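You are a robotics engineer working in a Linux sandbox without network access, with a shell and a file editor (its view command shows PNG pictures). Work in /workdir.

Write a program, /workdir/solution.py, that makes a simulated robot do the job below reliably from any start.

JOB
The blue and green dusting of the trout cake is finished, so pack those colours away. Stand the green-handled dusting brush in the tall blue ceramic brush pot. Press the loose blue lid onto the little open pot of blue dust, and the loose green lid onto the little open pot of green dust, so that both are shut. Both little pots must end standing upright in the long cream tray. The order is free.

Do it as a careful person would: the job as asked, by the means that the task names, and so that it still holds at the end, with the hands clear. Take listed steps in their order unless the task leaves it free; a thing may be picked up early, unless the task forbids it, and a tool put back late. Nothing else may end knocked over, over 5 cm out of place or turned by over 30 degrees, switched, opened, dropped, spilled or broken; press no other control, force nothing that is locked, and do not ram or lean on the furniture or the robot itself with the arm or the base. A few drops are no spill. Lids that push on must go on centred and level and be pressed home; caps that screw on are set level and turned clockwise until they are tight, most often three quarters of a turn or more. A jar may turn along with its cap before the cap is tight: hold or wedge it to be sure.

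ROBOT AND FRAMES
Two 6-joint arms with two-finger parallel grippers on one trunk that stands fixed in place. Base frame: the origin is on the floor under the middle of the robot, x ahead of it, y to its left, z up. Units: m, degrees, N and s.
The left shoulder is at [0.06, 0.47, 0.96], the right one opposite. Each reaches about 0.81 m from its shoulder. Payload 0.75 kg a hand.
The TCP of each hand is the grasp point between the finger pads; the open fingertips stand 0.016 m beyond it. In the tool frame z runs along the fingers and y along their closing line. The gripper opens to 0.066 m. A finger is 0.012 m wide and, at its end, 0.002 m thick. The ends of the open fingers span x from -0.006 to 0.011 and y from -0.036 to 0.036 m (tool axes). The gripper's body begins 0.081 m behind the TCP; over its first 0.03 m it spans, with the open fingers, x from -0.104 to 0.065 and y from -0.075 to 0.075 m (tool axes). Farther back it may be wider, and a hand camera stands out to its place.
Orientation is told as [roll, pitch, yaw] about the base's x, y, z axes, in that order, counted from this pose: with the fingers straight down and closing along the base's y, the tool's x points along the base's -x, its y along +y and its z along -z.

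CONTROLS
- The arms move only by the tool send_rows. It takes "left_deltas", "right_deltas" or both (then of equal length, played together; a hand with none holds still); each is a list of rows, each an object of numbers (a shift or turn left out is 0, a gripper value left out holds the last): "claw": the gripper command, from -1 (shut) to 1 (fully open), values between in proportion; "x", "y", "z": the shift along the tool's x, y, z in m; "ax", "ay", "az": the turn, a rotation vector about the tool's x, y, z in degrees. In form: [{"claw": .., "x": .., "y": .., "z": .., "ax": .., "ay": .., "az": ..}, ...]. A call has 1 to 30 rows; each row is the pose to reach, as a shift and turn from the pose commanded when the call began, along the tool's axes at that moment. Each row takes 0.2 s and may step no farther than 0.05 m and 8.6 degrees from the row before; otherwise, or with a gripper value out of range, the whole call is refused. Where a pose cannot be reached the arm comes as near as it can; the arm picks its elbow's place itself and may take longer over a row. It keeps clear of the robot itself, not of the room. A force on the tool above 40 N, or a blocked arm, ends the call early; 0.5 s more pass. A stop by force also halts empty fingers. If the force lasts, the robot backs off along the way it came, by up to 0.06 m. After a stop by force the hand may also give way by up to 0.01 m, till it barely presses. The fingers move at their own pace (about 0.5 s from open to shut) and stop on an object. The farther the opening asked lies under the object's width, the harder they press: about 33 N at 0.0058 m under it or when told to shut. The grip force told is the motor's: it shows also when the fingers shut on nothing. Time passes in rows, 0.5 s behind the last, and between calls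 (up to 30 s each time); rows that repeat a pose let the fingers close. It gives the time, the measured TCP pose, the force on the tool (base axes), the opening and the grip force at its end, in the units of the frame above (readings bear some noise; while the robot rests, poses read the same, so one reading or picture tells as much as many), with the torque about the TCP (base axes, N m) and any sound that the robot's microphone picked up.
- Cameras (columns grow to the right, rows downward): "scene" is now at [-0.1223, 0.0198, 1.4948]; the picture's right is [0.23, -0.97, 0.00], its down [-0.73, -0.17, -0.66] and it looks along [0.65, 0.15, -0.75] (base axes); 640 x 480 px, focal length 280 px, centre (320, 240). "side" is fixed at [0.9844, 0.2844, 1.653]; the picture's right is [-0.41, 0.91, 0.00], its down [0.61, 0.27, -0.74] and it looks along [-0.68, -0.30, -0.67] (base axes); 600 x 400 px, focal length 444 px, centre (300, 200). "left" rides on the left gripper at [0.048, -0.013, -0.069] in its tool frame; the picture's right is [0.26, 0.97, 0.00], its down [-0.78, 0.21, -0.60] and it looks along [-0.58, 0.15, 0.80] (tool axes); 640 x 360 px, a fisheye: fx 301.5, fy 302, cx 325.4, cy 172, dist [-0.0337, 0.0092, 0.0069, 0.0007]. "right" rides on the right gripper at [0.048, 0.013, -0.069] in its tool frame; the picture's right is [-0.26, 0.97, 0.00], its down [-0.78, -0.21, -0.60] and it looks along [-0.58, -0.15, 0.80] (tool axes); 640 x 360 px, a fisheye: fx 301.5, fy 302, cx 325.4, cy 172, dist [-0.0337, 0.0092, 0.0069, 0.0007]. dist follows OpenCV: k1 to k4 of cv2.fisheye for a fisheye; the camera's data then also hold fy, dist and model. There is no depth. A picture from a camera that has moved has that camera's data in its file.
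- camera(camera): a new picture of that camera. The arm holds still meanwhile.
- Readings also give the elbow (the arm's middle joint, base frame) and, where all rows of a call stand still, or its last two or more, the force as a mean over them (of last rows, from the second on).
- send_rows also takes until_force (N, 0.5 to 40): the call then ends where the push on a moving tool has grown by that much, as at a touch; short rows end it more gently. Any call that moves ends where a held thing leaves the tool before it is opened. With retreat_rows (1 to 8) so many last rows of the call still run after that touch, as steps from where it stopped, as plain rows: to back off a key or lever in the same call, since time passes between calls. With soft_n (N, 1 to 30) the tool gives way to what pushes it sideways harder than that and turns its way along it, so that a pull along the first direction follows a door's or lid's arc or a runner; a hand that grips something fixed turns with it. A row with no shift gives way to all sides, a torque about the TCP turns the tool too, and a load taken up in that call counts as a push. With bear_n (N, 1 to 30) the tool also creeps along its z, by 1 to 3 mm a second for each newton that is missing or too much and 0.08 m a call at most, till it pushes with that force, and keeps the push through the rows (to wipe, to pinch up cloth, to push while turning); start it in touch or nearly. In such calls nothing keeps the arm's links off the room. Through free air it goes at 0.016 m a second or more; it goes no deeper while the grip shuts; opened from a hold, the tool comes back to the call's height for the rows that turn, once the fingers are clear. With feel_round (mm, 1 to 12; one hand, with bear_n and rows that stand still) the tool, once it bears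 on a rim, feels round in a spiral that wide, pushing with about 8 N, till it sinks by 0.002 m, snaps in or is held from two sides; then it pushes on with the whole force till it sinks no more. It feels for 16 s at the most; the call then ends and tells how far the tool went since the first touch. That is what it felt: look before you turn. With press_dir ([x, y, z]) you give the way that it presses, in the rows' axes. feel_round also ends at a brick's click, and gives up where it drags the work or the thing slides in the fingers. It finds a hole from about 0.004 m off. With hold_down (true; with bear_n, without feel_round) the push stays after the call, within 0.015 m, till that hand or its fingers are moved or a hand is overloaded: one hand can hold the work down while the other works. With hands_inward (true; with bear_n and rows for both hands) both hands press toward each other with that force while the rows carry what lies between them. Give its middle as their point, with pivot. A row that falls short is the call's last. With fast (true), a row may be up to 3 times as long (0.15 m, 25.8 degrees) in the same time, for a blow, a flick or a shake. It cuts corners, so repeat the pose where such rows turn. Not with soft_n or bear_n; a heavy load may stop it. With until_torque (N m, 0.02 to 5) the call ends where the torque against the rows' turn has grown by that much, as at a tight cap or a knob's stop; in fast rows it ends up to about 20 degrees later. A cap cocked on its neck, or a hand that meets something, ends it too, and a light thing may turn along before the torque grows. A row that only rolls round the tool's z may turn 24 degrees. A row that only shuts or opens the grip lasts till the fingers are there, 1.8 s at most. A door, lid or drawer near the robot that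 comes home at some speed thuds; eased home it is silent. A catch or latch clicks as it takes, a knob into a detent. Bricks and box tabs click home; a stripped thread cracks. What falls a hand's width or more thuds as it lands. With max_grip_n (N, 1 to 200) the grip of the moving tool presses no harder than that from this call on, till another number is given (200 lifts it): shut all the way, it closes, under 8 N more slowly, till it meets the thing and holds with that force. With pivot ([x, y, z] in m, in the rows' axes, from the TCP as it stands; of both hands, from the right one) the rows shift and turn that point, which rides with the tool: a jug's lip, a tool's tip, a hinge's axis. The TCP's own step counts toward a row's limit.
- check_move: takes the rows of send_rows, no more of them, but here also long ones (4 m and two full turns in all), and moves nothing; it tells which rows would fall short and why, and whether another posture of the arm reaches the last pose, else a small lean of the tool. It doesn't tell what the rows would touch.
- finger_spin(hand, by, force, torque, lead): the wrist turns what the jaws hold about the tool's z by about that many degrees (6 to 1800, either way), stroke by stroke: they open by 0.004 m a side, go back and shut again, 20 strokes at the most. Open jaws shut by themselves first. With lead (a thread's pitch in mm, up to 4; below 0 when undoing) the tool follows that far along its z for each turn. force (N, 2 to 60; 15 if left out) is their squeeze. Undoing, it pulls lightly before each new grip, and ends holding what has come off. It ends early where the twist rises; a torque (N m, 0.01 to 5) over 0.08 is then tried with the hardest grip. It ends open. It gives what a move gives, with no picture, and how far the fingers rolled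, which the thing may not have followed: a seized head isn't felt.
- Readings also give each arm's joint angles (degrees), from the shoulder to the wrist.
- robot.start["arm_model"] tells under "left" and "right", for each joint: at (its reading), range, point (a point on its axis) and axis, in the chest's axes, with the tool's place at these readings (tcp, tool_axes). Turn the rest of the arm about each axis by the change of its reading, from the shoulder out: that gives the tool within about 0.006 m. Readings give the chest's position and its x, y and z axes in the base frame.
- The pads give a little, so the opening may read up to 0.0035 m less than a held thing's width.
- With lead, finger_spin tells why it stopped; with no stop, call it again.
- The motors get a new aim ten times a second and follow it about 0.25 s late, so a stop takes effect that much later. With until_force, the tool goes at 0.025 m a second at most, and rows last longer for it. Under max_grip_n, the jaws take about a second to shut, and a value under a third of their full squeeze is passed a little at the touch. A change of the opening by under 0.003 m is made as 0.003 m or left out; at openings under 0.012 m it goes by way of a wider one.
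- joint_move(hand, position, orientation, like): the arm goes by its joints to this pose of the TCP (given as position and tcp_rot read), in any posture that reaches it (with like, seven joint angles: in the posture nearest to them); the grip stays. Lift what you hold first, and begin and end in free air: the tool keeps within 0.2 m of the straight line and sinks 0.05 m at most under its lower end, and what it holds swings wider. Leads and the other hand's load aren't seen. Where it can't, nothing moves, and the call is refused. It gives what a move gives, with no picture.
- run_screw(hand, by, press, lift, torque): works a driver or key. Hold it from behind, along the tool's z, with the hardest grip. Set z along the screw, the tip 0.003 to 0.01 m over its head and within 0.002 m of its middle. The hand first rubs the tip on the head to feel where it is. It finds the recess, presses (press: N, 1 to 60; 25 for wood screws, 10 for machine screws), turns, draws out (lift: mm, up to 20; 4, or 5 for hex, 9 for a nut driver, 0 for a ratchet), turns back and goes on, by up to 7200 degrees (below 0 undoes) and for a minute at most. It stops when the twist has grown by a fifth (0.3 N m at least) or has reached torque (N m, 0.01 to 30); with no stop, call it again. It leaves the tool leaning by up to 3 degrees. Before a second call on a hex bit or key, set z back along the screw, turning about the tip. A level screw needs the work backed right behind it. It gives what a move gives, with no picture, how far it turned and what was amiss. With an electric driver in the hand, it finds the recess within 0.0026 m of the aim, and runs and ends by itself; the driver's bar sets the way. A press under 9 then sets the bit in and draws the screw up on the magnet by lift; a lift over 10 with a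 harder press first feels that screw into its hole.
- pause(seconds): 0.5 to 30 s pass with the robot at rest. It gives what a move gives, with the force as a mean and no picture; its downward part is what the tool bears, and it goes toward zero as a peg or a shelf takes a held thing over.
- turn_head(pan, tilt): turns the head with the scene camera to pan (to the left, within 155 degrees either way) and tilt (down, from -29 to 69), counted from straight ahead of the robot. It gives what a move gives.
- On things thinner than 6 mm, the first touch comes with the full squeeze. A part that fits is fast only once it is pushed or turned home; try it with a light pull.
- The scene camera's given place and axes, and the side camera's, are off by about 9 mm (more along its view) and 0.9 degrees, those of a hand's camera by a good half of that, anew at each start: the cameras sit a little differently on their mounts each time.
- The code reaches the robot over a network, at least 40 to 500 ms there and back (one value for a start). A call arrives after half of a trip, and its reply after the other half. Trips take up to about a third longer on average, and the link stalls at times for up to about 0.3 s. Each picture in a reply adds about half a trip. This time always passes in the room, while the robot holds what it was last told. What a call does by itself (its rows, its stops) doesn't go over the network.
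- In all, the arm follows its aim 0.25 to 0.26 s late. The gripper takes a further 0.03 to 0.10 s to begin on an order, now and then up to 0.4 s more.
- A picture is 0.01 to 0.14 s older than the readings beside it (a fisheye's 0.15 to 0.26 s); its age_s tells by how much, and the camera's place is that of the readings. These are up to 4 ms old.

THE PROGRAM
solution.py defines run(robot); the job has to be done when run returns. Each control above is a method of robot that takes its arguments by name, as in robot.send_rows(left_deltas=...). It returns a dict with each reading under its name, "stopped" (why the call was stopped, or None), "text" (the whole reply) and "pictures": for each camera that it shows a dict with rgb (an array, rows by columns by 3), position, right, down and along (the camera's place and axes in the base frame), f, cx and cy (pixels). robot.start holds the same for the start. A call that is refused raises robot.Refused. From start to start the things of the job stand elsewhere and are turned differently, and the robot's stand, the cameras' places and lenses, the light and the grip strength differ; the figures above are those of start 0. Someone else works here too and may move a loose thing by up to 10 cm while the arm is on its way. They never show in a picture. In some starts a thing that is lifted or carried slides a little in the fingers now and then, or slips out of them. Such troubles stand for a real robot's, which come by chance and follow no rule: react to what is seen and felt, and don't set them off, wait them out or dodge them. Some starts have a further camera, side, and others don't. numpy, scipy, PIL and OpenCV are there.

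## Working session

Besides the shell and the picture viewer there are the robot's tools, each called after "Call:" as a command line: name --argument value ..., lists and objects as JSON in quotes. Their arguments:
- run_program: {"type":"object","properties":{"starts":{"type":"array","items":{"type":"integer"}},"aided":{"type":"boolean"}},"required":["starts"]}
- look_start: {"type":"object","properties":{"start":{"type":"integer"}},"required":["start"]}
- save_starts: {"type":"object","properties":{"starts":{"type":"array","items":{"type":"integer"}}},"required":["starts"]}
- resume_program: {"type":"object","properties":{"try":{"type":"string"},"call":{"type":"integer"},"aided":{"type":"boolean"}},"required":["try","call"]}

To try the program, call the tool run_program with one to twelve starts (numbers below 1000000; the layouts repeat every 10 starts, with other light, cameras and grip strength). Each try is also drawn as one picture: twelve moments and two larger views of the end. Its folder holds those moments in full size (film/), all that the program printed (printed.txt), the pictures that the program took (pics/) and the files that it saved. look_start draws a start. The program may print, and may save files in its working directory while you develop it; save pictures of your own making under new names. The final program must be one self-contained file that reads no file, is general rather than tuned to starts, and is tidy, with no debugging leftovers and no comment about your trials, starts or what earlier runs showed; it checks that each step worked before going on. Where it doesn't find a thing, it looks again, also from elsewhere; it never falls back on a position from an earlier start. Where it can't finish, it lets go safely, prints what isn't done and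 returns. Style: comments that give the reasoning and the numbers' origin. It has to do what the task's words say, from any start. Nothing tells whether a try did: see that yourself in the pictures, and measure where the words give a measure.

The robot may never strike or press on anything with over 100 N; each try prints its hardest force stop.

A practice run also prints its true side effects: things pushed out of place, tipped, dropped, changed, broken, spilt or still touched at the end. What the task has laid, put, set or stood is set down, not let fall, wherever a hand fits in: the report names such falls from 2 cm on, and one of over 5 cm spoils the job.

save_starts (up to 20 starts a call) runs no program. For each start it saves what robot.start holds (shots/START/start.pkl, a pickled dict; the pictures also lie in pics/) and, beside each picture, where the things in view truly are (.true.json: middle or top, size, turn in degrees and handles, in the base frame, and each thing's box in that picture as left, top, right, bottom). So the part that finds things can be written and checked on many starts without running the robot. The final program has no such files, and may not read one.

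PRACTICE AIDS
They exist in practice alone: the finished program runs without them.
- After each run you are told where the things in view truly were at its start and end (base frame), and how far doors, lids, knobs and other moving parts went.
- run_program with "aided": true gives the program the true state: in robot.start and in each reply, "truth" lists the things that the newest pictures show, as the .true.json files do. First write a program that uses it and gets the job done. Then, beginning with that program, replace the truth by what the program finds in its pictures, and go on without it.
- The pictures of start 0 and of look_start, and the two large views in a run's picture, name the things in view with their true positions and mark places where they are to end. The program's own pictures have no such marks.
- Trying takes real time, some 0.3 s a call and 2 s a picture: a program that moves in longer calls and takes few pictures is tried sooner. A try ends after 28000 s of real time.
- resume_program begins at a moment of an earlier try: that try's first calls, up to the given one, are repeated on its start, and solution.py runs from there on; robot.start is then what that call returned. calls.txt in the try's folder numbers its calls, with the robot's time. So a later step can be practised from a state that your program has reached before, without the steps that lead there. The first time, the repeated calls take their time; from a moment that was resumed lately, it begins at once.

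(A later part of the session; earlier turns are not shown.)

```bash
cd /workdir && cat src/g_job.py
```

```text
# ---------------------------------------------------------------------------- the job

AJAR = 0.041        # 3.5 mm of play on each side of a lid
POT_GRIP = 0.0215   # the fingertips' height over a shut pot's foot: 3 mm under its lid
BRUSH_GRIP = 0.125  # from the handle's tip: where the brush balances, and still 30 mm over the jar's rim
BRUSH_WIDTH, BRUSH_AJAR = 0.009, 0.034  # at the grip; 12 mm of play on each side
# Either way round, the fingers lean towards the handle's tip by so many degrees. They lean the other
# way once the brush stands, so the hand needs to lie level at neither end.
BRUSH_HOLDS = list(itertools.product((1, -1), (0, 10, 20, 30, 38)))
LID_HOVER = 0.046   # a held lid's height over the pot's foot before the last descent: 17 mm over its rim
# Aims (mm ahead and to the left) for a lid that did not drop on. Distance is what the camera judges worst.
NUDGES = [(0, 0, 0), (-0.7, 0, 0), (0.9, 0, 0), (-1.9, 0, 0), (-0.5, 1, 0), (-0.5, -1, 0)]
TRIES = 3


class Packer(Bench):
    """The steps of the job. Each looks first, checks its result, and raises Trouble if that is wrong."""

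    def __init__(self, arm, spot, jar, earlier):
        super().__init__(arm, spot, jar, earlier)
        self.taken_from = None     # the pose in which the hand took what it holds
        self.held = None           # the foot of a held lid or pot, from the fingertips in tool axes
        self.width = None          # of the held thing
        self.jar_from_head = None  # where the head's camera last saw the jar
        self.blocked = []          # places in the tray that the hand did not get down to
        self.brush_done = False

    # Choosing grasps

    def best_pose(self, tip, lean, thing, usual=None):
        """The best axes for an open hand round a thing, and their merit; -1 if there is no room or reach.

        The merit is the clearance, up to an ample 10 mm, less 1 mm for each 20 degrees that the
        hand is turned from the arm's line, or for each 5 degrees from a usual yaw.
        """
        facing, asides = self.arm.towards(tip), np.arange(-70, 71, 10)
        usual, strictness = (facing, 5e-5) if usual is None else (usual, 2e-4)
        poses = [(tip, hand_axes(usual + aside, lean)) for aside in asides]
        rooms = self.clearance(poses, AJAR, [thing]).clip(None, 0.01)
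        merits, hover = rooms - strictness * abs(asides), tip + UP * 0.025 + heading(facing) * 0.004
        for best in np.argsort(-merits):  # an overlap of 3 mm is within the models' errors: at worst a graze
            if rooms[best] > -0.003 and self.arm.solve(hover, poses[best][1]) is not None:
                return merits[best], poses[best][1]
        return -1, None

    def plan_carries(self, thing, source, targets, lean_cost, usual_yaw=None):
        """For each target: a merit, and axes at both ends that differ only in yaw, so that the load stays level.

        The worse end counts most, and each degree of lean costs as much as lean_cost (m) of room.
        """
        starts = [(lean, *self.best_pose(source, lean, thing, usual_yaw)) for lean in range(10, 59, 4)]
        plans = []
        for target in targets:
            plan = -1, None, None
            for lean, start, at_source in starts:
                if 0.8 * start + 0.002 - lean * lean_cost > max(plan[0], -0.5):  # else no end could make it the best
                    end, at_target = self.best_pose(target, lean, thing)
                    merit = 0.8 * min(start, end) + 0.2 * max(start, end) - lean * lean_cost
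                    if at_target is not None and merit > plan[0]:
                        plan = merit, at_source, at_target
            plans.append(plan)
        if all(plan[0] == -1 for plan in plans):
            raise OutOfReach(f"the {self.arm.side} hand has no room or reach for {thing}")
        return plans

    # Taking and putting

    def take(self, thing, axes, height):
        """Grip a small thing and lift it a little: the fingertips at a height over its foot, or else on the surface."""
        arm = self.arm
        arm.grip(AJAR)
        self.travel(thing.foot + UP * (thing.height + 0.02), poised(axes))
        foot, share = thing.fit([arm.look()], thing.foot, 0.005)
        print('take', thing, mm(foot - thing.foot), round(share, 2), 'view', len(_LOG) - 1) #dev
        if share < SHOWS or apart(foot, thing.foot) > 0.0045:  # the fingers' play, and the fit's error
            raise Trouble(f"{thing} is not where it was")
        if height is None:
            arm.touch_down(thing.foot, axes)
        else:
            arm.descend(thing.foot + UP * height, axes)
        say(arm, 'down', thing.foot) #dev
        self.close_on(thing, 2 * LID_RADIUS)
        self.held = (thing.foot - arm.tip) @ arm.axes * [1, 0, 1]  # the fingers have centred it
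        self.held = self.see_held(thing, [arm.look()])
        self.load = self.held + ring(8) * thing.radius @ arm.axes
        thing.seen = False
        arm.move(arm.tip + UP * 0.015, arm.axes, 0.005)

    def close_on(self, thing, width):
        self.arm.grip(0)
        say(self.arm, 'grip', self.arm.tip) #dev
        self.taken_from, self.width = (self.arm.tip, self.arm.axes), width
        self.check_grip(thing)

    def check_grip(self, thing):
        # The pads give, so the opening reads up to 3.5 mm less than the thing's width.
        if abs(self.arm.opening + 0.002 - self.width) > 0.004:
            raise Trouble(f"{thing} is not between the fingers")

    def see_held(self, thing, views):
        """How a small thing sits in the fingers now, since it may slide."""
        arm = self.arm
        self.check_grip(thing)
        views = [arm.carried(view) for view in views]
        foot, share = thing.fit(views, arm.tip + arm.axes @ self.held, 0.005, 0.0002, 0.02)
        print('held', mm(self.held), mm((foot - arm.tip) @ arm.axes), round(share, 2), 'lean', round(lean_of(arm.axes)), 'view', views[0].n) #dev
        # Beyond this lean the camera sees a held lid almost edge-on, which tells less than where it lay.
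        return (foot - arm.tip) @ arm.axes if share > SHOWS and lean_of(arm.axes) < 48 else self.held

    def let_go(self, away):
        self.arm.grip(AJAR)
        self.taken_from, self.load = None, np.zeros((0, 3))
        self.arm.move(self.arm.tip + away, self.arm.axes, 0.006)

    def recover(self):
        """After trouble: put back what the hand still holds, and get clear."""
        arm = self.arm
        try:
            if self.taken_from and arm.opening > 0.003:
                tip, axes = self.taken_from
                if np.linalg.norm(arm.tip - tip) > 0.005:
                    self.travel(tip + UP * 0.02, axes)
                    arm.descend(tip, axes)
                self.let_go(UP * 0.02)
        except Trouble as trouble:
            print(f"While putting back: {trouble}.")
            arm.grip(AJAR)
        self.taken_from, self.load = None, np.zeros((0, 3))
        arm.rise_to(self.top + 0.15)
        arm.set_aim()
        arm.grip(OPEN)

    # Lids

    def behind_lid(self, view, held):
        """The picture without the part that the held lid covers."""
        view = copy.copy(view)
        view.clear = view.clear.copy()
        tip, axes, _ = self.arm.true_pose(view.joints)
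        rim = tip + axes @ held + ring(24) * (LID_RADIUS + 0.0012)
        pixels = view.project(np.r_[rim, rim + UP * LID_HEIGHT])
        cv2.fillConvexPoly(view.clear, cv2.convexHull(np.round(pixels).astype(np.int32)), 0)
        return view

    def after_slide(self, seeming):
        """Where a held lid is, and how far it has slid down; to one camera, lower looks like nearer."""
        arm = self.arm
        ray = arm.axes @ (TIP + seeming - arm.camera_on_tool(arm.mount)[1])
        ray /= -ray[2]
        lower = (arm.axes @ (self.held - seeming))[:2] @ ray[:2] / (ray[:2] @ ray[:2])
        slide = max(lower - 0.0003, 0)  # the pads sag by that much as it leaves the board
        return seeming + slide * ray @ arm.axes, slide

    def plan_lid(self, lid, pot):
        """The hand's axes at the lid and at its pot."""
        # The trout lies along the middle of its board, so there fingers that close that way stay off its fins.
        facing, along = self.arm.towards(lid.foot), abs((lid.foot - self.board.top) @ self.board.axes[:, 0])
        usual_yaw = facing + wrapped(self.board.yaw + 90 - facing, 180) if along < 0.13 else None
        # Lean is dear here: the steeper the camera looks, the better it measures lid and pot.
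        return self.plan_carries(lid, lid.foot + UP * 0.004, [pot.foot + UP * SHUT_LID], 2e-4, usual_yaw)[0][1:]

    def shut(self, colour):
        """Press the lid on where the pot stands, so that no dust is carried in an open pot."""
        arm, lid, pot = self.arm, self.lids[colour], self.pots[colour]
        arm.grip(OPEN)
        self.locate(pot)
        self.locate(lid)
        at_lid, at_pot = self.plan_lid(lid, pot)
        # On one surface the two feet are level, which is surer than two measurements of 1 mm error each.
        level = lid.foot[2] if abs(pot.foot[2] - lid.foot[2]) < 0.003 else pot.foot[2]
        on_a_pot = lid.foot[2] > self.on_surface(lid.foot)[2] + POT_HEIGHT / 2
        self.take(lid, at_lid, 0.0 if on_a_pot else None)
        arm.snapped = False
        # A held lid seems nearer than it is, by 0.03 mm for each degree of lean.
        nudges = (np.array(NUDGES) + [-0.03 * lean_of(at_pot), 0, 0]) / 1000 @ turn(UP, bearing(at_pot[:, 1]) - 90).T
        if not any(self.seat(lid, pot, at_pot, level, nudge) for nudge in nudges):
            raise Trouble(f"{lid} would not go on")
        pot.become("shut pot")
        self.taken_from = arm.tip, arm.axes
        self.let_go(UP * 0.025)

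    def seat(self, lid, pot, axes, level, nudge):
        """Lower the lid; within 1.3 mm of the middle it drops over the rim. Tells whether it then snapped home."""
        arm = self.arm
        # The lid hides what lies straight ahead of the camera, so look past it on both sides, where there is room.
        views = []
        for side in (1, -1) if (arm.tip - pot.foot) @ axes[:, 1] > 0 else (-1, 1):
            aside = self.clear_over(pot.foot + at_height(axes @ [-0.003, 0.045 * side, -0.042], 0.04), axes, 0.006)
            if aside[2] < pot.foot[2] + 0.07 and arm.solve(aside, axes) is not None:
                self.travel(aside, axes)
                views.append(arm.look())
        self.travel(pot.foot + UP * LID_HOVER - axes @ self.held + nudge, poised(axes))
        views.append(arm.look())
        held, slide = self.after_slide(self.see_held(lid, views))
        views = [self.behind_lid(view, held) for view in views]
        if not self.sight(pot, views, pot.foot, level) or pot.fit(views[-1:], pot.foot, 0.002)[1] < SHOWS:
            raise Trouble(f"{pot} is not where it was")
        seated = pot.foot + UP * SHUT_LID - axes @ held
        print('over', len(views), 'slide', mm(slide), mm((seated + nudge - arm.tip) @ turn(UP, arm.towards(seated)))) #dev
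        if apart(seated + nudge, arm.tip) > 0.004:
            arm.move(at_height(seated + nudge, arm.tip[2]), poised(axes))
        arm.descend(seated + nudge, axes, 0.0002)
        say(arm, 'seat', seated); tsay(arm, pot.colour) #dev
        arm.push(arm.joints, 4)
        say(arm, f'push rise {mm(arm.tip[2] - self.taken_from[0][2])}', seated); tsay(arm, pot.colour) #dev
        self.check_grip(lid)
        # The hand rose by the pot's height if the lid lies on the rim, by 2.4 mm less if it has dropped.
        dropped = arm.tip[2] - self.taken_from[0][2] - slide < level - lid.foot[2] + POT_HEIGHT - 0.0012
        if dropped:
            self.press()
        if not arm.snapped:
            arm.move(arm.tip + UP * 0.014, axes, 0.005)
            if dropped:  # the pressing may have cocked it in the fingers, so it needs a new grip
                raise Trouble(f"{lid} did not snap home")
        return arm.snapped

    def press(self):
        """Press ever harder, up to a little over the 25 N that a push fit may take, until it snaps."""
        joints = self.arm.joints.copy()
        for newtons in (8, 14, 20, 25, 30):
            if not self.arm.snapped:
                self.arm.push(joints, newtons)
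                say(self.arm, f'press {newtons}', self.arm.true_pose(joints)[0]) #dev
        self.arm.push(joints, 2)

    # Into the tray

    def plan_stow(self, pot):
        """The pot's place in the tray, and the hand's axes at the pot and there."""
        places, rooms = self.tray_floor()
        plans = self.plan_carries(pot, pot.foot + UP * POT_GRIP, places + UP * POT_GRIP, 7e-5)
        # The pot wants 5 mm more room than the hand, since it would tip on the tray's sloping wall.
        merits = np.minimum([plan[0] for plan in plans], rooms - 0.005) + 0.03 * rooms
        for place in self.blocked:
            merits -= 0.004 * (apart(places, place) < 0.01)
        other, = (other for other in self.pots.values() if other is not pot)
        # The second pot needs a gap for a finger beside the first, and a place that is as good.
        feet, their_merits = (other.foot[None], 1) if self.in_tray(other) else (places, merits.clip(-0.02))
        gaps = apart(places[:, None], feet) - 2 * LID_RADIUS
        pairs = np.minimum(np.minimum(merits[:, None], their_merits), gaps - 0.007) - 0.1 * (gaps < 0.004)
        best = (pairs.max(1) + 0.2 * merits).argmax()
        if self.in_tray(other) and gaps[best, 0] < 0.004:
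            raise OutOfReach(f"the {self.arm.side} hand reaches no free place in the tray")
        print('plan', mm(places[best]), mm([plans[best][0], rooms[best]]), [round(np.degrees(np.arccos(-plans[best][1][2, 2])))]) #dev
        return places[best], *plans[best][1:]

    def in_tray(self, pot):
        return self.tray and pot.seen and self.tray.beside(pot.foot) < -POT_RADIUS and pot.foot[2] < self.tray.top[2]

    def confirm_stowed(self, pot):
        """Only a close look tells a standing pot from one that has tipped over."""
        pot.stowed = False
        self.locate(pot)
        pot.stowed = self.in_tray(pot)
        return pot.stowed

    def inspect_tray(self):
        """Look where the tray is now, and whether the pots that stood in it still do."""
        views = self.locate_tray()
        for pot in self.pots.values():
            if pot.stowed and not (self.in_tray(pot) and self.spot_small(pot, views, pot.foot, 0.008)[1] > SHOWS):
                self.confirm_stowed(pot)

    def stow(self, colour):
        arm, pot = self.arm, self.pots[colour]
        arm.grip(OPEN)
        self.inspect_tray()
        if self.confirm_stowed(pot):
            return
        place, at_pot, at_tray = self.plan_stow(pot)
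        self.take(pot, at_pot, POT_GRIP)
        pot.foot = place
        self.travel(pot.foot + UP * 0.025 - at_tray @ self.held, poised(at_tray))
        self.check_grip(pot)
        self.blocked.append(place)
        arm.touch_down(pot.foot - at_tray @ self.held, at_tray)
        self.blocked.pop()
        say(arm, 'set', pot.foot - at_tray @ self.held); tsay(arm, pot.colour) #dev
        self.let_go(UP * 0.025)
        arm.grip(OPEN)
        if not self.confirm_stowed(pot):
            raise Trouble(f"{pot} is not in the tray")

    # The brush

    def locate_brush(self, views):
        """The handle's tip and the bristles' heading. Even a faint sign in the last pictures aims the next ones."""
        near = self.jar.top
        for half in (0.1, 0.2, 0.35):
            end, yaw, score = find_brush(views, at_height(near, self.top + HANDLE_HEIGHT), 0.4, [self.board, self.jar])
            print('brush', mm(end), yaw, round(score, 2)) #dev
            if score > 0.4:
                near = end + heading(yaw) * BRUSH_LENGTH / 2
            views = self.overview(at_height(near, self.top), half)
            end, yaw, score = find_brush(views, at_height(near, self.top + HANDLE_HEIGHT), 0.22, [self.board, self.jar])
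            print('brush', mm(end), yaw, round(score, 2), 'view', views[0].n) #dev
            if score > 0.6:  # most of the handle
                return end, yaw
        raise Trouble("the brush was not found")

    def plan_brush(self, grip, bristles, holds=BRUSH_HOLDS):
        """The hold, the axes with the brush lying and standing, and the fingertips' places over the jar and in it.

        The brush goes in slanting across the jar, as it will come to rest.
        """
        arm, plans = self.arm, []
        floor = self.jar.top + UP * (JAR_FLOOR - JAR_HEIGHT)
        for (way, lean), slant, yaw in itertools.product(holds, (12, 20), range(0, 360, 15)):
            grasp, standing = hand_axes(bristles + 90 + 90 * way, way * lean), hand_axes(yaw, way * (lean + slant - 90))
            shaft = standing @ grasp.T @ heading(bristles)
            over = self.jar.top + UP * 0.015 + shaft * BRUSH_GRIP
            inside = floor + shaft * BRUSH_GRIP - at_height(shaft, 0) * JAR_HEIGHT / 2
            poses = [(grip + UP * 0.03, grasp), (over, standing), (inside, standing), (grip, grasp)]
            joints = list(itertools.takewhile(lambda angles: angles is not None, (arm.solve(*pose) for pose in poses)))
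            if len(joints) == len(poses):
                # Room counts most; then a camera that faces the handle, little swing, and a middling lean.
                room = self.clearance(poses[:3], BRUSH_AJAR).clip(None, 0.015).sum()
                merit = room + 0.005 * way - 0.002 * abs(joints[1] - joints[0]).max() - 3e-4 * abs(lean - 30)
                plans.append((merit, (way, lean), grasp, standing, over, inside))
        if not plans:
            raise OutOfReach(f"the {arm.side} arm can't reach from the brush to its pot")
        print('plan brush', max(plans, key=lambda plan: plan[0])[:2]) #dev
        return max(plans, key=lambda plan: plan[0])[1:]

    def jar_has_moved(self):
        """The fingers hide the jar, so the head watches it. Its camera's errors cancel in a difference."""
        before, now = self.jar_from_head, self.spot_jar([head_view(self.arm.robot)], 0.15, 0.35)
        if now is None or (before is not None and apart(before, now) < 0.018):  # half the mouth's radius
            return False
        self.jar_from_head = now
        if before is not None:
            self.jar.top = self.jar.top + now - before
        return before is not None

    def brush_in_jar(self, views):
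        """Whether a green streak shows in the jar's mouth."""
        grid = square_grid(self.jar.top, 0.06, 0.001)
        areas = []
        for view in views:
            green = ndimage.white_tophat(tint(sample(view.log, view.project(grid)), "green"), 21)
            areas.append(((green > 0.15) & view.sees(grid) & (self.jar.beside(grid) < 0)).sum())
        print('in jar', areas, 'view', views[0].n) #dev
        return max(areas) > 40  # mm²; in some pictures the bristles or a finger hide the handle

    def stand_brush(self):
        arm = self.arm
        arm.grip(OPEN)
        views = self.locate_jar()
        self.brush_up = self.brush_done = self.brush_in_jar(views)
        if self.brush_done:
            return
        self.withdraw()
        self.jar_from_head = self.spot_jar([head_view(arm.robot)], 0.06)
        end, bristles = self.locate_brush(views + self.survey_views)
        grip = at_height(end, self.top) + heading(bristles) * BRUSH_GRIP
        hold, grasp, *_ = self.plan_brush(grip, bristles)
        arm.grip(BRUSH_AJAR)
        self.travel(grip + UP * 0.03, grasp)
        if self.jar_has_moved() or not handle_shows(arm.look(), end, bristles):
            raise Trouble("the brush or its pot is not where it was")
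        arm.touch_down(grip, grasp)
        say(arm, 'down', grip) #dev
        self.close_on("the brush", BRUSH_WIDTH)
        self.load = (end + heading(bristles) * np.linspace(0, BRUSH_LENGTH, 12)[:, None] - arm.tip) @ arm.axes
        arm.move(grip + UP * 0.02, grasp, 0.005)
        for _ in range(TRIES):
            self.check_grip("the brush")
            *_, standing, over, inside = self.plan_brush(grip, bristles, [hold])
            self.travel(over, standing)
            if not self.jar_has_moved():
                break
        self.check_grip("the brush")
        arm.look(); bsay(arm) #dev
        arm.move(inside, standing, 0.008, learn=False)
        say(arm, 'in', inside); bsay(arm) #dev
        self.let_go(-standing[:, 2] * 0.06)
        self.brush_up = True
        self.brush_done = self.brush_in_jar(self.locate_jar())
        if not self.brush_done:
            raise Trouble("the brush is not in its pot")

    # The whole job

    def to_do(self):
        """The steps that are left, by name, with their arguments."""
        steps = {}
        for colour in ("green", "blue"):
            if self.pots[colour].kind == "open pot":
                steps[f"shut the {colour} pot and put it in the tray"] = self.shut, colour
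            elif not self.pots[colour].stowed:
                steps[f"put the {colour} pot in the tray"] = self.stow, colour
        if not self.brush_done:  # last, since the standing brush would be in the way
            steps["stand the brush in its pot"] = self.stand_brush,
        return steps

    def attempt(self, step, *arguments):
        """Do a step, or get clear if it fails. Tells whether it was within this arm's reach."""
        print('==', step.__name__, *arguments, self.arm.reply['time']) #dev
        try:
            step(*arguments)
        except (Trouble, self.arm.robot.Refused) as trouble:
            print(f"Trouble: {trouble}.")
            self.recover()
            return not isinstance(trouble, OutOfReach)
        return True

    def work(self):
        """Try each step up to TRIES times. Someone may move things, so the last act is a look at the tray."""
        tries, inspected = collections.Counter(), False
        while True:
            steps = [(name, step) for name, step in self.to_do().items() if tries[name] < TRIES]
            if not steps and inspected:
                return
            name, step = steps[0] if steps else ("inspect", (self.inspect_tray,))
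            tries[name] += 1 if self.attempt(*step) else 2
            inspected = not steps


def park(arm):
    """Draw the hand back to its shoulder; first up, over anything that stands on the worktop."""
    arm.set_aim()
    arm.rise_to(TOP_GUESS + BRUSH_LENGTH + 0.04)
    arm.move(arm.shoulder + PARKED, FINGERS_DOWN, 0.035)


def glance(robot, tilt):
    """Roughly where the little pots and the brush pot are, from the head's camera."""
    views = []
    for pan in (0, 35, -35):
        robot.turn_head(pan=pan, tilt=tilt)
        views.append(head_view(robot))
    reach = square_grid(np.array([0.0, 0.0, TOP_GUESS]), 1.1, 0.006).reshape(-1, 3)
    reach = reach[abs(reach[:, 0] - 0.53) < 0.3]  # the strip of worktop that the arms reach
    jar, _ = search(jar_scores, views, None, reach)
    print('head jar', mm(jar), round(_, 2)) #dev
    reach = reach[apart(reach, jar) > 0.12] + UP * BOARD_HEIGHT
    blue, _ = search(pot_scores, views, "blue", reach)
    print('head blue', mm(blue), round(_, 2)) #dev
    green, _ = search(pot_scores, views, "green", reach[apart(reach, blue) < 0.2])
    print('head green', mm(green), round(_, 2)) #dev
    robot.turn_head(pan=float(bearing(blue + jar)), tilt=45)
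    return (blue + green) / 2, jar


def run(robot):
    """The nearer arm does the job. What is left goes to the other one, or to the same one calibrated anew."""
    packer = None
    for tilt, change_arms in ((45, False), (55, True), (35, False)):
        try:
            readings = robot.pause(seconds=0.5)
            arms = [Arm(robot, side, readings) for side in ("left", "right")]
            for arm in arms:
                park(arm)
            if packer is None or not any(pot.seen for pot in packer.pots.values()):
                spot, jar = glance(robot, tilt)
            arm, other = sorted(arms, key=lambda arm: apart(spot, arm.shoulder))
            if change_arms and apart(spot, other.shoulder) < REACH:
                arm = other
            packer = Packer(arm, spot, jar, packer)
            packer.work()
            packer.withdraw()
        except (Trouble, robot.Refused) as trouble:
            print(f"Trouble: {trouble}.")
        if packer and not packer.to_do():
            print("Both pots are shut and stand in the tray; the brush stands in its pot.")
            return
    left_over = packer.to_do() if packer else ["the whole job, since its things were not found"]
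    print(f"Not done: {'; '.join(left_over)}.")
```

```bash
cd /workdir && cat src/a_head.py src/b_arm.py
```

```text
"""Pack away the blue and green cake dust: lids on, pots into the tray, brush into its pot.

A lid has little more than 1 mm of play on its pot, while the joints read up to 6 degrees off. So the
head's camera only tells which arm is nearer. That arm calibrates itself from its hand's pictures,
finds each thing with the same camera just before it handles it, and checks each step afterwards.

Lengths are in m, in the base frame. Joint angles are in radians; yaws and leans in degrees.
A thing's "foot" is the middle of its underside. The "jar" is the tall brush pot.
"""
import collections
import copy
import itertools

import cv2
import numpy as np
from scipy import ndimage
from scipy.optimize import least_squares
from scipy.spatial.transform import Rotation as Rot

UP = np.array([0.0, 0.0, 1.0])
TOP_GUESS = 0.90          # a kitchen worktop's height; the hand's camera measures it properly


class Trouble(Exception):
    """A step did not work out; the caller looks again and decides what to do."""


class OutOfReach(Trouble):
    """This arm can't do the step as things stand; the other one may."""


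def unit(v):
    return v / (np.linalg.norm(v, axis=-1, keepdims=True) + 1e-12)


def heading(degrees):
    return np.array([np.cos(np.radians(degrees)), np.sin(np.radians(degrees)), 0.0])


def bearing(v):
    return np.degrees(np.arctan2(v[1], v[0]))


def wrapped(degrees, period=360):
    return (degrees + period / 2) % period - period / 2


def apart(a, b):
    """Distance as seen from above."""
    return np.linalg.norm((np.asarray(a) - b)[..., :2], axis=-1)


def at_height(p, z):
    return np.array([p[0], p[1], z])


def turn(axis, degrees):
    return Rot.from_rotvec(unit(np.asarray(axis, float)) * np.radians(degrees)).as_matrix()


def ring(n):
    """n level unit vectors, evenly round the compass."""
    return np.array([heading(a) for a in np.arange(n) * 360.0 / n])


def square_grid(centre, half, step):
    """Level grid of points round centre, indexed [x, y]."""
    t = np.arange(-round(half / step), round(half / step) + 1) * step
    return centre + np.stack(np.meshgrid(t, t, [0.0], indexing="ij"), -1)[:, :, 0]


def tamed(residuals):
    """Residuals (in sigmas) whose pull fades beyond about two sigmas, so outliers do no harm."""
    return residuals / np.sqrt(1 + residuals ** 2 / 4)


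FINGERS_DOWN = np.diag([-1.0, 1.0, -1.0])


def hand_axes(yaw, lean):
    """Tool axes with a level closing line and the fingers leaning forward, towards yaw."""
    return turn(UP, yaw) @ turn([0, 1, 0], -lean) @ FINGERS_DOWN


def lean_of(axes):
    return np.degrees(np.arccos(np.clip(-axes[2, 2], -1, 1)))


# ---------------------------------------------------------------------------- pictures

class View:
    """A picture with the place and the axes (columns: right, down, along) of its camera."""

    def __init__(self, picture):
        self.rgb = np.asarray(picture["rgb"])
        self.focal = np.array([picture["f"], picture.get("fy", picture["f"])])
        self.middle = np.array([picture["cx"], picture["cy"]])
        self.dist = np.r_[picture["dist"][::-1], 1.0] if picture.get("model") == "fisheye" else None
        self.place = np.array(picture["position"], float)
        self.axes = Rot.from_matrix(np.transpose([picture[k] for k in ("right", "down", "along")])).as_matrix()
        self.clear = np.ones(self.rgb.shape[:2], np.float32)  # 0 where the hand hides the room
        self.joints = self.opening = None
        # Logarithms make contrasts and colour differences independent of the exposure; 0.1 is a step of 10 %.
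        # The blur and the 8 grey levels keep the grain of dark parts from counting as contrast.
        self.log = np.log(cv2.GaussianBlur(self.rgb.astype(np.float32), (0, 0), 0.7) + 8)

    def project(self, points):
        x = (np.asarray(points) - self.place) @ self.axes
        if self.dist is None:
            return self.middle + self.focal * x[..., :2] / np.maximum(x[..., 2:], 1e-6)
        r = np.linalg.norm(x[..., :2], axis=-1, keepdims=True) + 1e-12
        angle = np.arctan2(r, x[..., 2:])
        return self.middle + self.focal * x[..., :2] / r * angle * np.polyval(self.dist, angle ** 2)

    def own_rays(self, pixels):
        """Unit rays through pixels, in the camera's axes."""
        x = (np.asarray(pixels, float) - self.middle) / self.focal
        r = np.linalg.norm(x, axis=-1, keepdims=True) + 1e-12
        angle = np.arctan(r)
        if self.dist is not None:
            for _ in range(8):
                angle = r / np.polyval(self.dist, angle ** 2)
        return np.concatenate([x / r * np.sin(angle), np.cos(angle)], -1)

    def sees(self, points):
        return sample(self.clear, self.project(points), cv2.BORDER_CONSTANT) > 0.99


def head_view(robot):
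    return View(robot.camera(camera="scene")["pictures"]["scene"])


def sample(image, pixels, border=cv2.BORDER_REPLICATE):
    """Bilinear values of an image at an array of (column, row)."""
    flat = np.clip(pixels, -9, 9999).reshape(-1, 2).astype(np.float32)
    padded = np.pad(flat, ((0, -len(flat) % 256), (0, 0))).reshape(-1, 256, 2)  # remap wants a 2-D map
    values = cv2.remap(image, padded, None, cv2.INTER_LINEAR, borderMode=border)
    return values.reshape((-1,) + image.shape[2:])[:len(flat)].reshape(np.shape(pixels)[:-1] + image.shape[2:])


def rising_edges(image, pixels, normals, reach):
    """Where, within reach px along each normal, the image rises most; and by how much in 2 px."""
    t = np.arange(-reach - 1, reach + 1.01, 0.25)
    profile = sample(image, pixels[:, None] + normals[:, None] * t[:, None])
    rise, t = profile[:, 8:] - profile[:, :-8], t[4:-4]
    most = rise.max(1, keepdims=True)
    weight = np.clip(rise - most / 2, 0, None) * (abs(t - t[rise.argmax(1), None]) < 2)
    return pixels + normals * (weight @ t / (weight.sum(1) + 1e-9))[:, None], most[:, 0]


# ---------------------------------------------------------------------------- the arm

MOVING = [0, 1, 3, 4, 5, 6]             # the third of the seven joints that are read is locked
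SHOULDER, ELBOW = 1, 2
OPEN = 0.066                            # the gripper's full opening
TIP = np.array([0.0065, 0.0, 0.0163])   # from the TCP to the fingers' corner that is lowest when they lean
WRIST_TO_TIP, REACH = 0.216, 0.81       # from the arm's model
# A nearly straight arm turns joint friction into a force reading close to the 40 N stop.
LEAST_ELBOW = np.radians(40)
STIFFNESS = np.array([200, 265, 420, 60, 75, 60])  # N m a radian, from how far each motor yields


def shares(steps, radians):
    """Parts of a way, in at least so many steps of at most 6 degrees, slowing towards its end."""
    count = int(max(steps, np.degrees(radians) / 6)) + 1
    return np.r_[np.arange(1, count), count - 0.4, count - 0.1, count] / count


def poised(axes):
    """The axes with which to wait over a pose: tilted by 3 degrees.

    Small corrections stick and slip by millimetres. From there every joint has some way
    to slide, and one steady descent ends within half a millimetre.
    """
    return turn(np.cross(axes[:, 1], UP) - axes[:, 1], 3.2) @ axes


class Arm:
    """Drives the fingertips to true poses, in spite of joint offsets, sag and friction."""

    def __init__(self, robot, side, readings):
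        self.robot, self.side = robot, side
        self.camera_side = -1 if side == "left" else 1  # along the tool's y
        model = robot.start["arm_model"][side]
        chest = np.array(robot.start["chest position"])
        self.home = np.radians(model["at"])[MOVING]
        self.limits = np.radians(model["range"])[MOVING] + np.radians([3, -3])  # room for the motors' lead
        self.limits[ELBOW, 0] = LEAST_ELBOW
        self.pivots = np.array(model["point"])[MOVING] + chest
        self.hinges = unit(np.array(model["axis"])[MOVING])
        self.home_tcp = np.array(model["tcp"]) + chest
        self.home_axes = Rot.from_matrix(np.transpose(model["tool_axes"])).as_matrix()
        self.shoulder = self.pivots[SHOULDER]
        self.offsets = np.zeros(8)      # true joint angles minus the read ones; the hand's tilts on the wrist
        self.mount = np.zeros(6)        # the camera's shift (mm) and turn (degrees) on its mount
        self.learnt = np.zeros((2, 6))  # corrections to lead(), for falling and rising angles
        self.ways = np.ones(6, int)     # 1 where a joint's angle last rose, 0 where it fell
        self.snapped = False            # whether the microphone has heard a lid go home
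        self.read(readings)
        self.aim, self.aim_known = self.joints.copy(), False

    # Kinematics

    def chain(self, joints):
        """TCP, tool axes and the TCP's Jacobian at these joint angles."""
        axes, shift, pivots, hinges = np.eye(3), np.zeros(3), [], []
        turns = Rot.from_rotvec(self.hinges * (joints - self.home)[:, None]).as_matrix()
        for pivot, hinge, rotation in zip(self.pivots, self.hinges, turns):
            pivots.append(axes @ pivot + shift)
            hinges.append(axes @ hinge)
            shift = shift + axes @ (pivot - rotation @ pivot)
            axes = axes @ rotation
        tcp = axes @ self.home_tcp + shift
        return tcp, axes @ self.home_axes, np.c_[np.cross(hinges, tcp - np.array(pivots)), hinges].T

    def true_pose(self, joints):
        """The same for the fingertips, where they truly are at these readings."""
        tcp, axes, jacobian = self.chain(joints + self.offsets[:6])
        jacobian[:3] += np.cross(jacobian[3:].T, axes @ TIP).T
        return tcp + axes @ TIP, axes @ Rot.from_rotvec([*self.offsets[6:], 0]).as_matrix(), jacobian

    def solve(self, tip, axes, near=None):
        """Readings that put the fingertips at this pose, or None if it is out of reach."""
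        if np.linalg.norm(tip - axes[:, 2] * WRIST_TO_TIP - self.shoulder) > 0.6:  # both links: 0.606 m
            return None
        if near is None:
            # Elbow up and wrist bent down, facing the goal. The two arms count their turns opposite ways.
            swing = np.radians(self.towards(tip) - self.towards(self.home_tcp)) * self.hinges[0, 2]
            roll = wrapped(bearing(axes[:, 1]) - 90 - self.towards(tip)) * self.hinges[5, 2]
            near = np.r_[self.home[0] + swing, np.radians([15, 80, 0, 70, roll])]
        joints = near.copy()
        for _ in range(40):
            at, at_axes, jacobian = self.true_pose(joints)
            miss = np.r_[tip - at, Rot.from_matrix(axes @ at_axes.T).as_rotvec()]
            if abs(miss).max() < 1e-5:
                inside = np.all((joints > self.limits[:, 0]) & (joints < self.limits[:, 1]))
                return joints if inside and joints[4] > np.radians(12) else None  # straight wrist: singular
            step = np.linalg.solve(jacobian.T @ jacobian + 1e-6 * np.eye(6), jacobian.T @ miss)
            joints += step * min(1.0, 0.5 / abs(step).max())
        return None

    def towards(self, point):
        return bearing(point - self.shoulder)

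    def raised(self, joints, height):
        """The hand works at the shoulder's height, so that joint alone lifts it, and always can."""
        return joints - np.eye(6)[SHOULDER] * height / apart(self.chain(joints)[0], self.shoulder)

    def swing(self, start, goal, step):
        """Joint angles on the direct way between two postures."""
        length = np.linalg.norm(self.chain(goal)[0] - self.chain(start)[0])
        return [start + (goal - start) * share for share in shares(length / step, abs(goal - start).max())]

    # Readings

    def read(self, reply):
        """Blend the joint angles (told to 0.1 degrees) with the pose (told to 0.1 mm)."""
        told = {key[len(self.side) + 1:]: value for key, value in reply.items() if key.startswith(self.side + "_")}
        joints = np.radians(told["joint angles"])[MOVING]
        tcp, axes, jacobian = self.chain(joints)
        read_axes = Rot.from_euler("xyz", told["tcp_rot"], degrees=True).as_matrix() @ FINGERS_DOWN
        miss = np.r_[told["position"] - tcp, Rot.from_matrix(read_axes @ axes.T).as_rotvec()]
        weight = np.repeat([np.radians(0.1) / 0.0003, 1.0], 3)
        self.joints = joints + np.linalg.lstsq(np.r_[jacobian * weight[:, None], np.eye(6)],
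                                               np.r_[miss * weight, np.zeros(6)], rcond=None)[0]
        self.opening = told["gripper_width"]
        self.force = np.array(told.get("mean force", told["force"])) #dev
        self.reply = reply
        self.snapped |= "snap" in reply.get("text", "")

    @property
    def tip(self):
        return self.true_pose(self.joints)[0]

    @property
    def axes(self):
        return self.true_pose(self.joints)[1]

    # Moving

    def lead(self, joints, ways):
        """How far each motor's aim must lie from an angle for the joint to slide just up to it.

        The degrees are aim minus reading at rest, for either way of turning. The shoulder's
        grow with the lever (m) of the hand's weight, which acts 0.13 m behind the TCP.
        """
        tcp, axes, _ = self.chain(joints)
        lever = apart(tcp - 0.13 * axes[:, 2], self.shoulder)
        table = np.radians([[-0.12, -0.05 - 5.1 * lever, -0.93, -0.2, -0.35, -0.2],
                            [0.17, 0.25 - 0.9 * lever, 0.05, 0.2, 0.25, 0.2]])
        return (table + self.learnt)[ways, np.arange(6)]

    def send(self, aims):
        """Play motor aims as rows, split where a step would pass a row's 0.05 m or 8.6 degrees."""
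        steps = []
        for aim in aims:
            last = steps[-1] if steps else self.aim
            (a, a_axes, _), (b, b_axes, _) = self.chain(last), self.chain(aim)
            angle = np.degrees(Rot.from_matrix(a_axes.T @ b_axes).magnitude())
            steps += list(np.linspace(last, aim, int(max(np.linalg.norm(b - a) / 0.04, angle / 7.5)) + 2)[1:])
        for first in range(0, len(steps), 30):
            tcp, axes, _ = self.chain(self.aim)
            rows = []
            for aim in steps[first:first + 30]:
                to, to_axes, _ = self.chain(aim)
                delta = np.r_[(to - tcp) @ axes, Rot.from_matrix(axes.T @ to_axes).as_rotvec(degrees=True)]
                rows.append(dict(zip(("x", "y", "z", "ax", "ay", "az"), delta.tolist())))
            self.read(self.robot.send_rows(**{self.side + "_deltas": rows}))
            self.aim = aim
            if self.reply["stopped"]:
                self.lose_aim()
                raise Trouble(f"the {self.side} arm was stopped: {self.reply['stopped']}")

    def lose_aim(self):
        """The robot has changed its aim by itself; guess it until it can be set again."""
        self.aim, self.aim_known = self.joints.copy(), False

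    def set_aim(self):
        """Rows are relative to an aim that is never told; joint_move sets it outright (free air only)."""
        aim = self.joints + (self.lead(self.joints, 0) + self.lead(self.joints, 1)) / 2
        tcp, axes, _ = self.chain(aim)
        angles = Rot.from_matrix(axes @ FINGERS_DOWN).as_euler("xyz", degrees=True)
        try:
            self.read(self.robot.joint_move(hand=self.side, position=tcp.tolist(), orientation=angles.tolist(),
                                            like=np.insert(np.degrees(aim), 2, 0.0).tolist()))
        except self.robot.Refused:
            return
        self.aim, self.aim_known = aim, not self.reply["stopped"]

    def follow(self, path, learn):
        """Run through joint angles, each motor leading in the way that its joint has to turn."""
        aims, anchor, aim, start = [], self.joints.copy(), self.aim, self.joints
        for joints in path:
            moves = abs(joints - anchor) > np.radians(0.03)
            self.ways = np.where(moves, joints > anchor, self.ways)
            anchor = np.where(moves, joints, anchor)
            aim = np.where(moves, joints + self.lead(joints, self.ways), aim)
            aims.append(aim)
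        self.send(aims + [aim] * 2)  # the hand's pictures are 0.25 s old, so it must have rested that long
        # Joints stick and slip by some tenths of a degree, so only part of each miss is learnt.
        turned = abs(anchor - start) > np.radians(0.1)
        miss = np.clip(anchor - self.joints, -0.015, 0.015)
        self.learnt[self.ways, np.arange(6)] += 0.35 * miss * turned * (learn and self.aim_known)
        self.learnt = np.clip(self.learnt, -0.018, 0.018)

    def line(self, tip, axes, step):
        """Joint angles along the straight way to a pose; None if out of reach."""
        joints = self.joints
        at, at_axes, _ = self.true_pose(joints)
        swing = Rot.from_matrix(axes @ at_axes.T).as_rotvec()
        path = []
        for share in shares(np.linalg.norm(tip - at) / step, np.linalg.norm(swing)):
            joints = self.solve(at + (tip - at) * share, Rot.from_rotvec(swing * share).as_matrix() @ at_axes, joints)
            if joints is None:
                return None
            path.append(joints)
        return path

    def move(self, tip, axes, step=0.02, learn=True):
        """Go to a pose: in a straight line, or by the joints where the line leaves the arm's reach."""
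        path = self.line(tip, axes, step)
        if path is None:
            goal = self.solve(tip, axes)
            if goal is None:
                raise Trouble(f"{np.round(tip, 3)} is out of the {self.side} arm's reach")
            path = self.swing(self.joints, goal, step)
        self.follow(path, learn)

    def rise_to(self, z):
        if self.tip[2] < z:
            self.follow(self.swing(self.joints, self.raised(self.joints, z - self.tip[2]), 0.01), learn=False)

    def descend(self, tip, axes, beyond=0.0):
        """The arm is soft (about 1 N a mm), so an aim some mm beyond a surface makes a light touch."""
        self.move(tip - UP * beyond, axes, 0.005, learn=not beyond)

    def touch_down(self, tip, axes):
        """Descend to a pose and on, until the hand stays farther behind its aim than friction explains."""
        for beyond in (0.003, 0.0055, 0.008, 0.0105):
            self.descend(tip, axes, beyond)
            print('   touch', mm(self.tip - tip), mm(beyond)) #dev
            if self.tip[2] - tip[2] > 0.007:  # more than a load can slide, less than the tray's rim is high
                raise Trouble("the hand came down on something that was not there before")
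            if self.tip[2] - tip[2] + beyond > 0.0024:  # a sticking joint leaves it up to 2 mm behind
                return self.push(self.joints, 1)  # ease off, so that the fingertips can slide shut
        raise Trouble("there is no surface where one was seen")

    def push(self, joints, newtons):
        """Push straight down from these joint angles: each motor takes just its share of the load."""
        slack = (self.lead(joints, 0) + self.lead(joints, 1)) / 2
        slack[SHOULDER] = self.lead(joints, 1)[SHOULDER]
        aim = joints + slack - self.true_pose(joints)[2][2] * newtons / STIFFNESS
        self.send(list(np.linspace(self.aim, aim, 6)[1:]) + [aim] * 2)

    def grip(self, opening):
        """Three rows cover the gripper's delay and its half second of travel."""
        row = {"claw": float(np.clip(2 * opening / OPEN - 1, -1, 1))}
        self.read(self.robot.send_rows(**{self.side + "_deltas": [row] * 3}))

    # The hand's camera

    def camera_on_tool(self, mount):
        """The camera's axes and place in the tool frame: as the data sheet has them, plus mount."""
        s = self.camera_side
        told = [[-0.256 * s, 0.9667, 0.0], [-0.7757, -0.2054 * s, -0.5967], [-0.5769, -0.1527 * s, 0.8024]]
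        axes = Rot.from_rotvec(mount[3:], degrees=True) * Rot.from_matrix(np.transpose(told))
        return axes.as_matrix(), np.array([0.0474, 0.01285 * s, -0.0688]) + mount[:3] / 1000

    def locate(self, view):
        """Give a picture the camera's pose at the joint readings that go with it."""
        tip, axes, _ = self.true_pose(view.joints)
        camera_axes, place = self.camera_on_tool(self.mount)
        view.axes, view.place = axes @ camera_axes, tip + axes @ (place - TIP)
        return view

    def carried(self, view):
        """An earlier picture as if it were taken now, which is true of what the hand holds."""
        view = copy.copy(view)
        view.joints = self.joints
        return self.locate(view)

    def look(self):
        view = View(self.robot.camera(camera=self.side)["pictures"][self.side])
        view.joints, view.opening = self.joints, self.opening
        mask_fingers(self, view)
        return self.locate(view)
```

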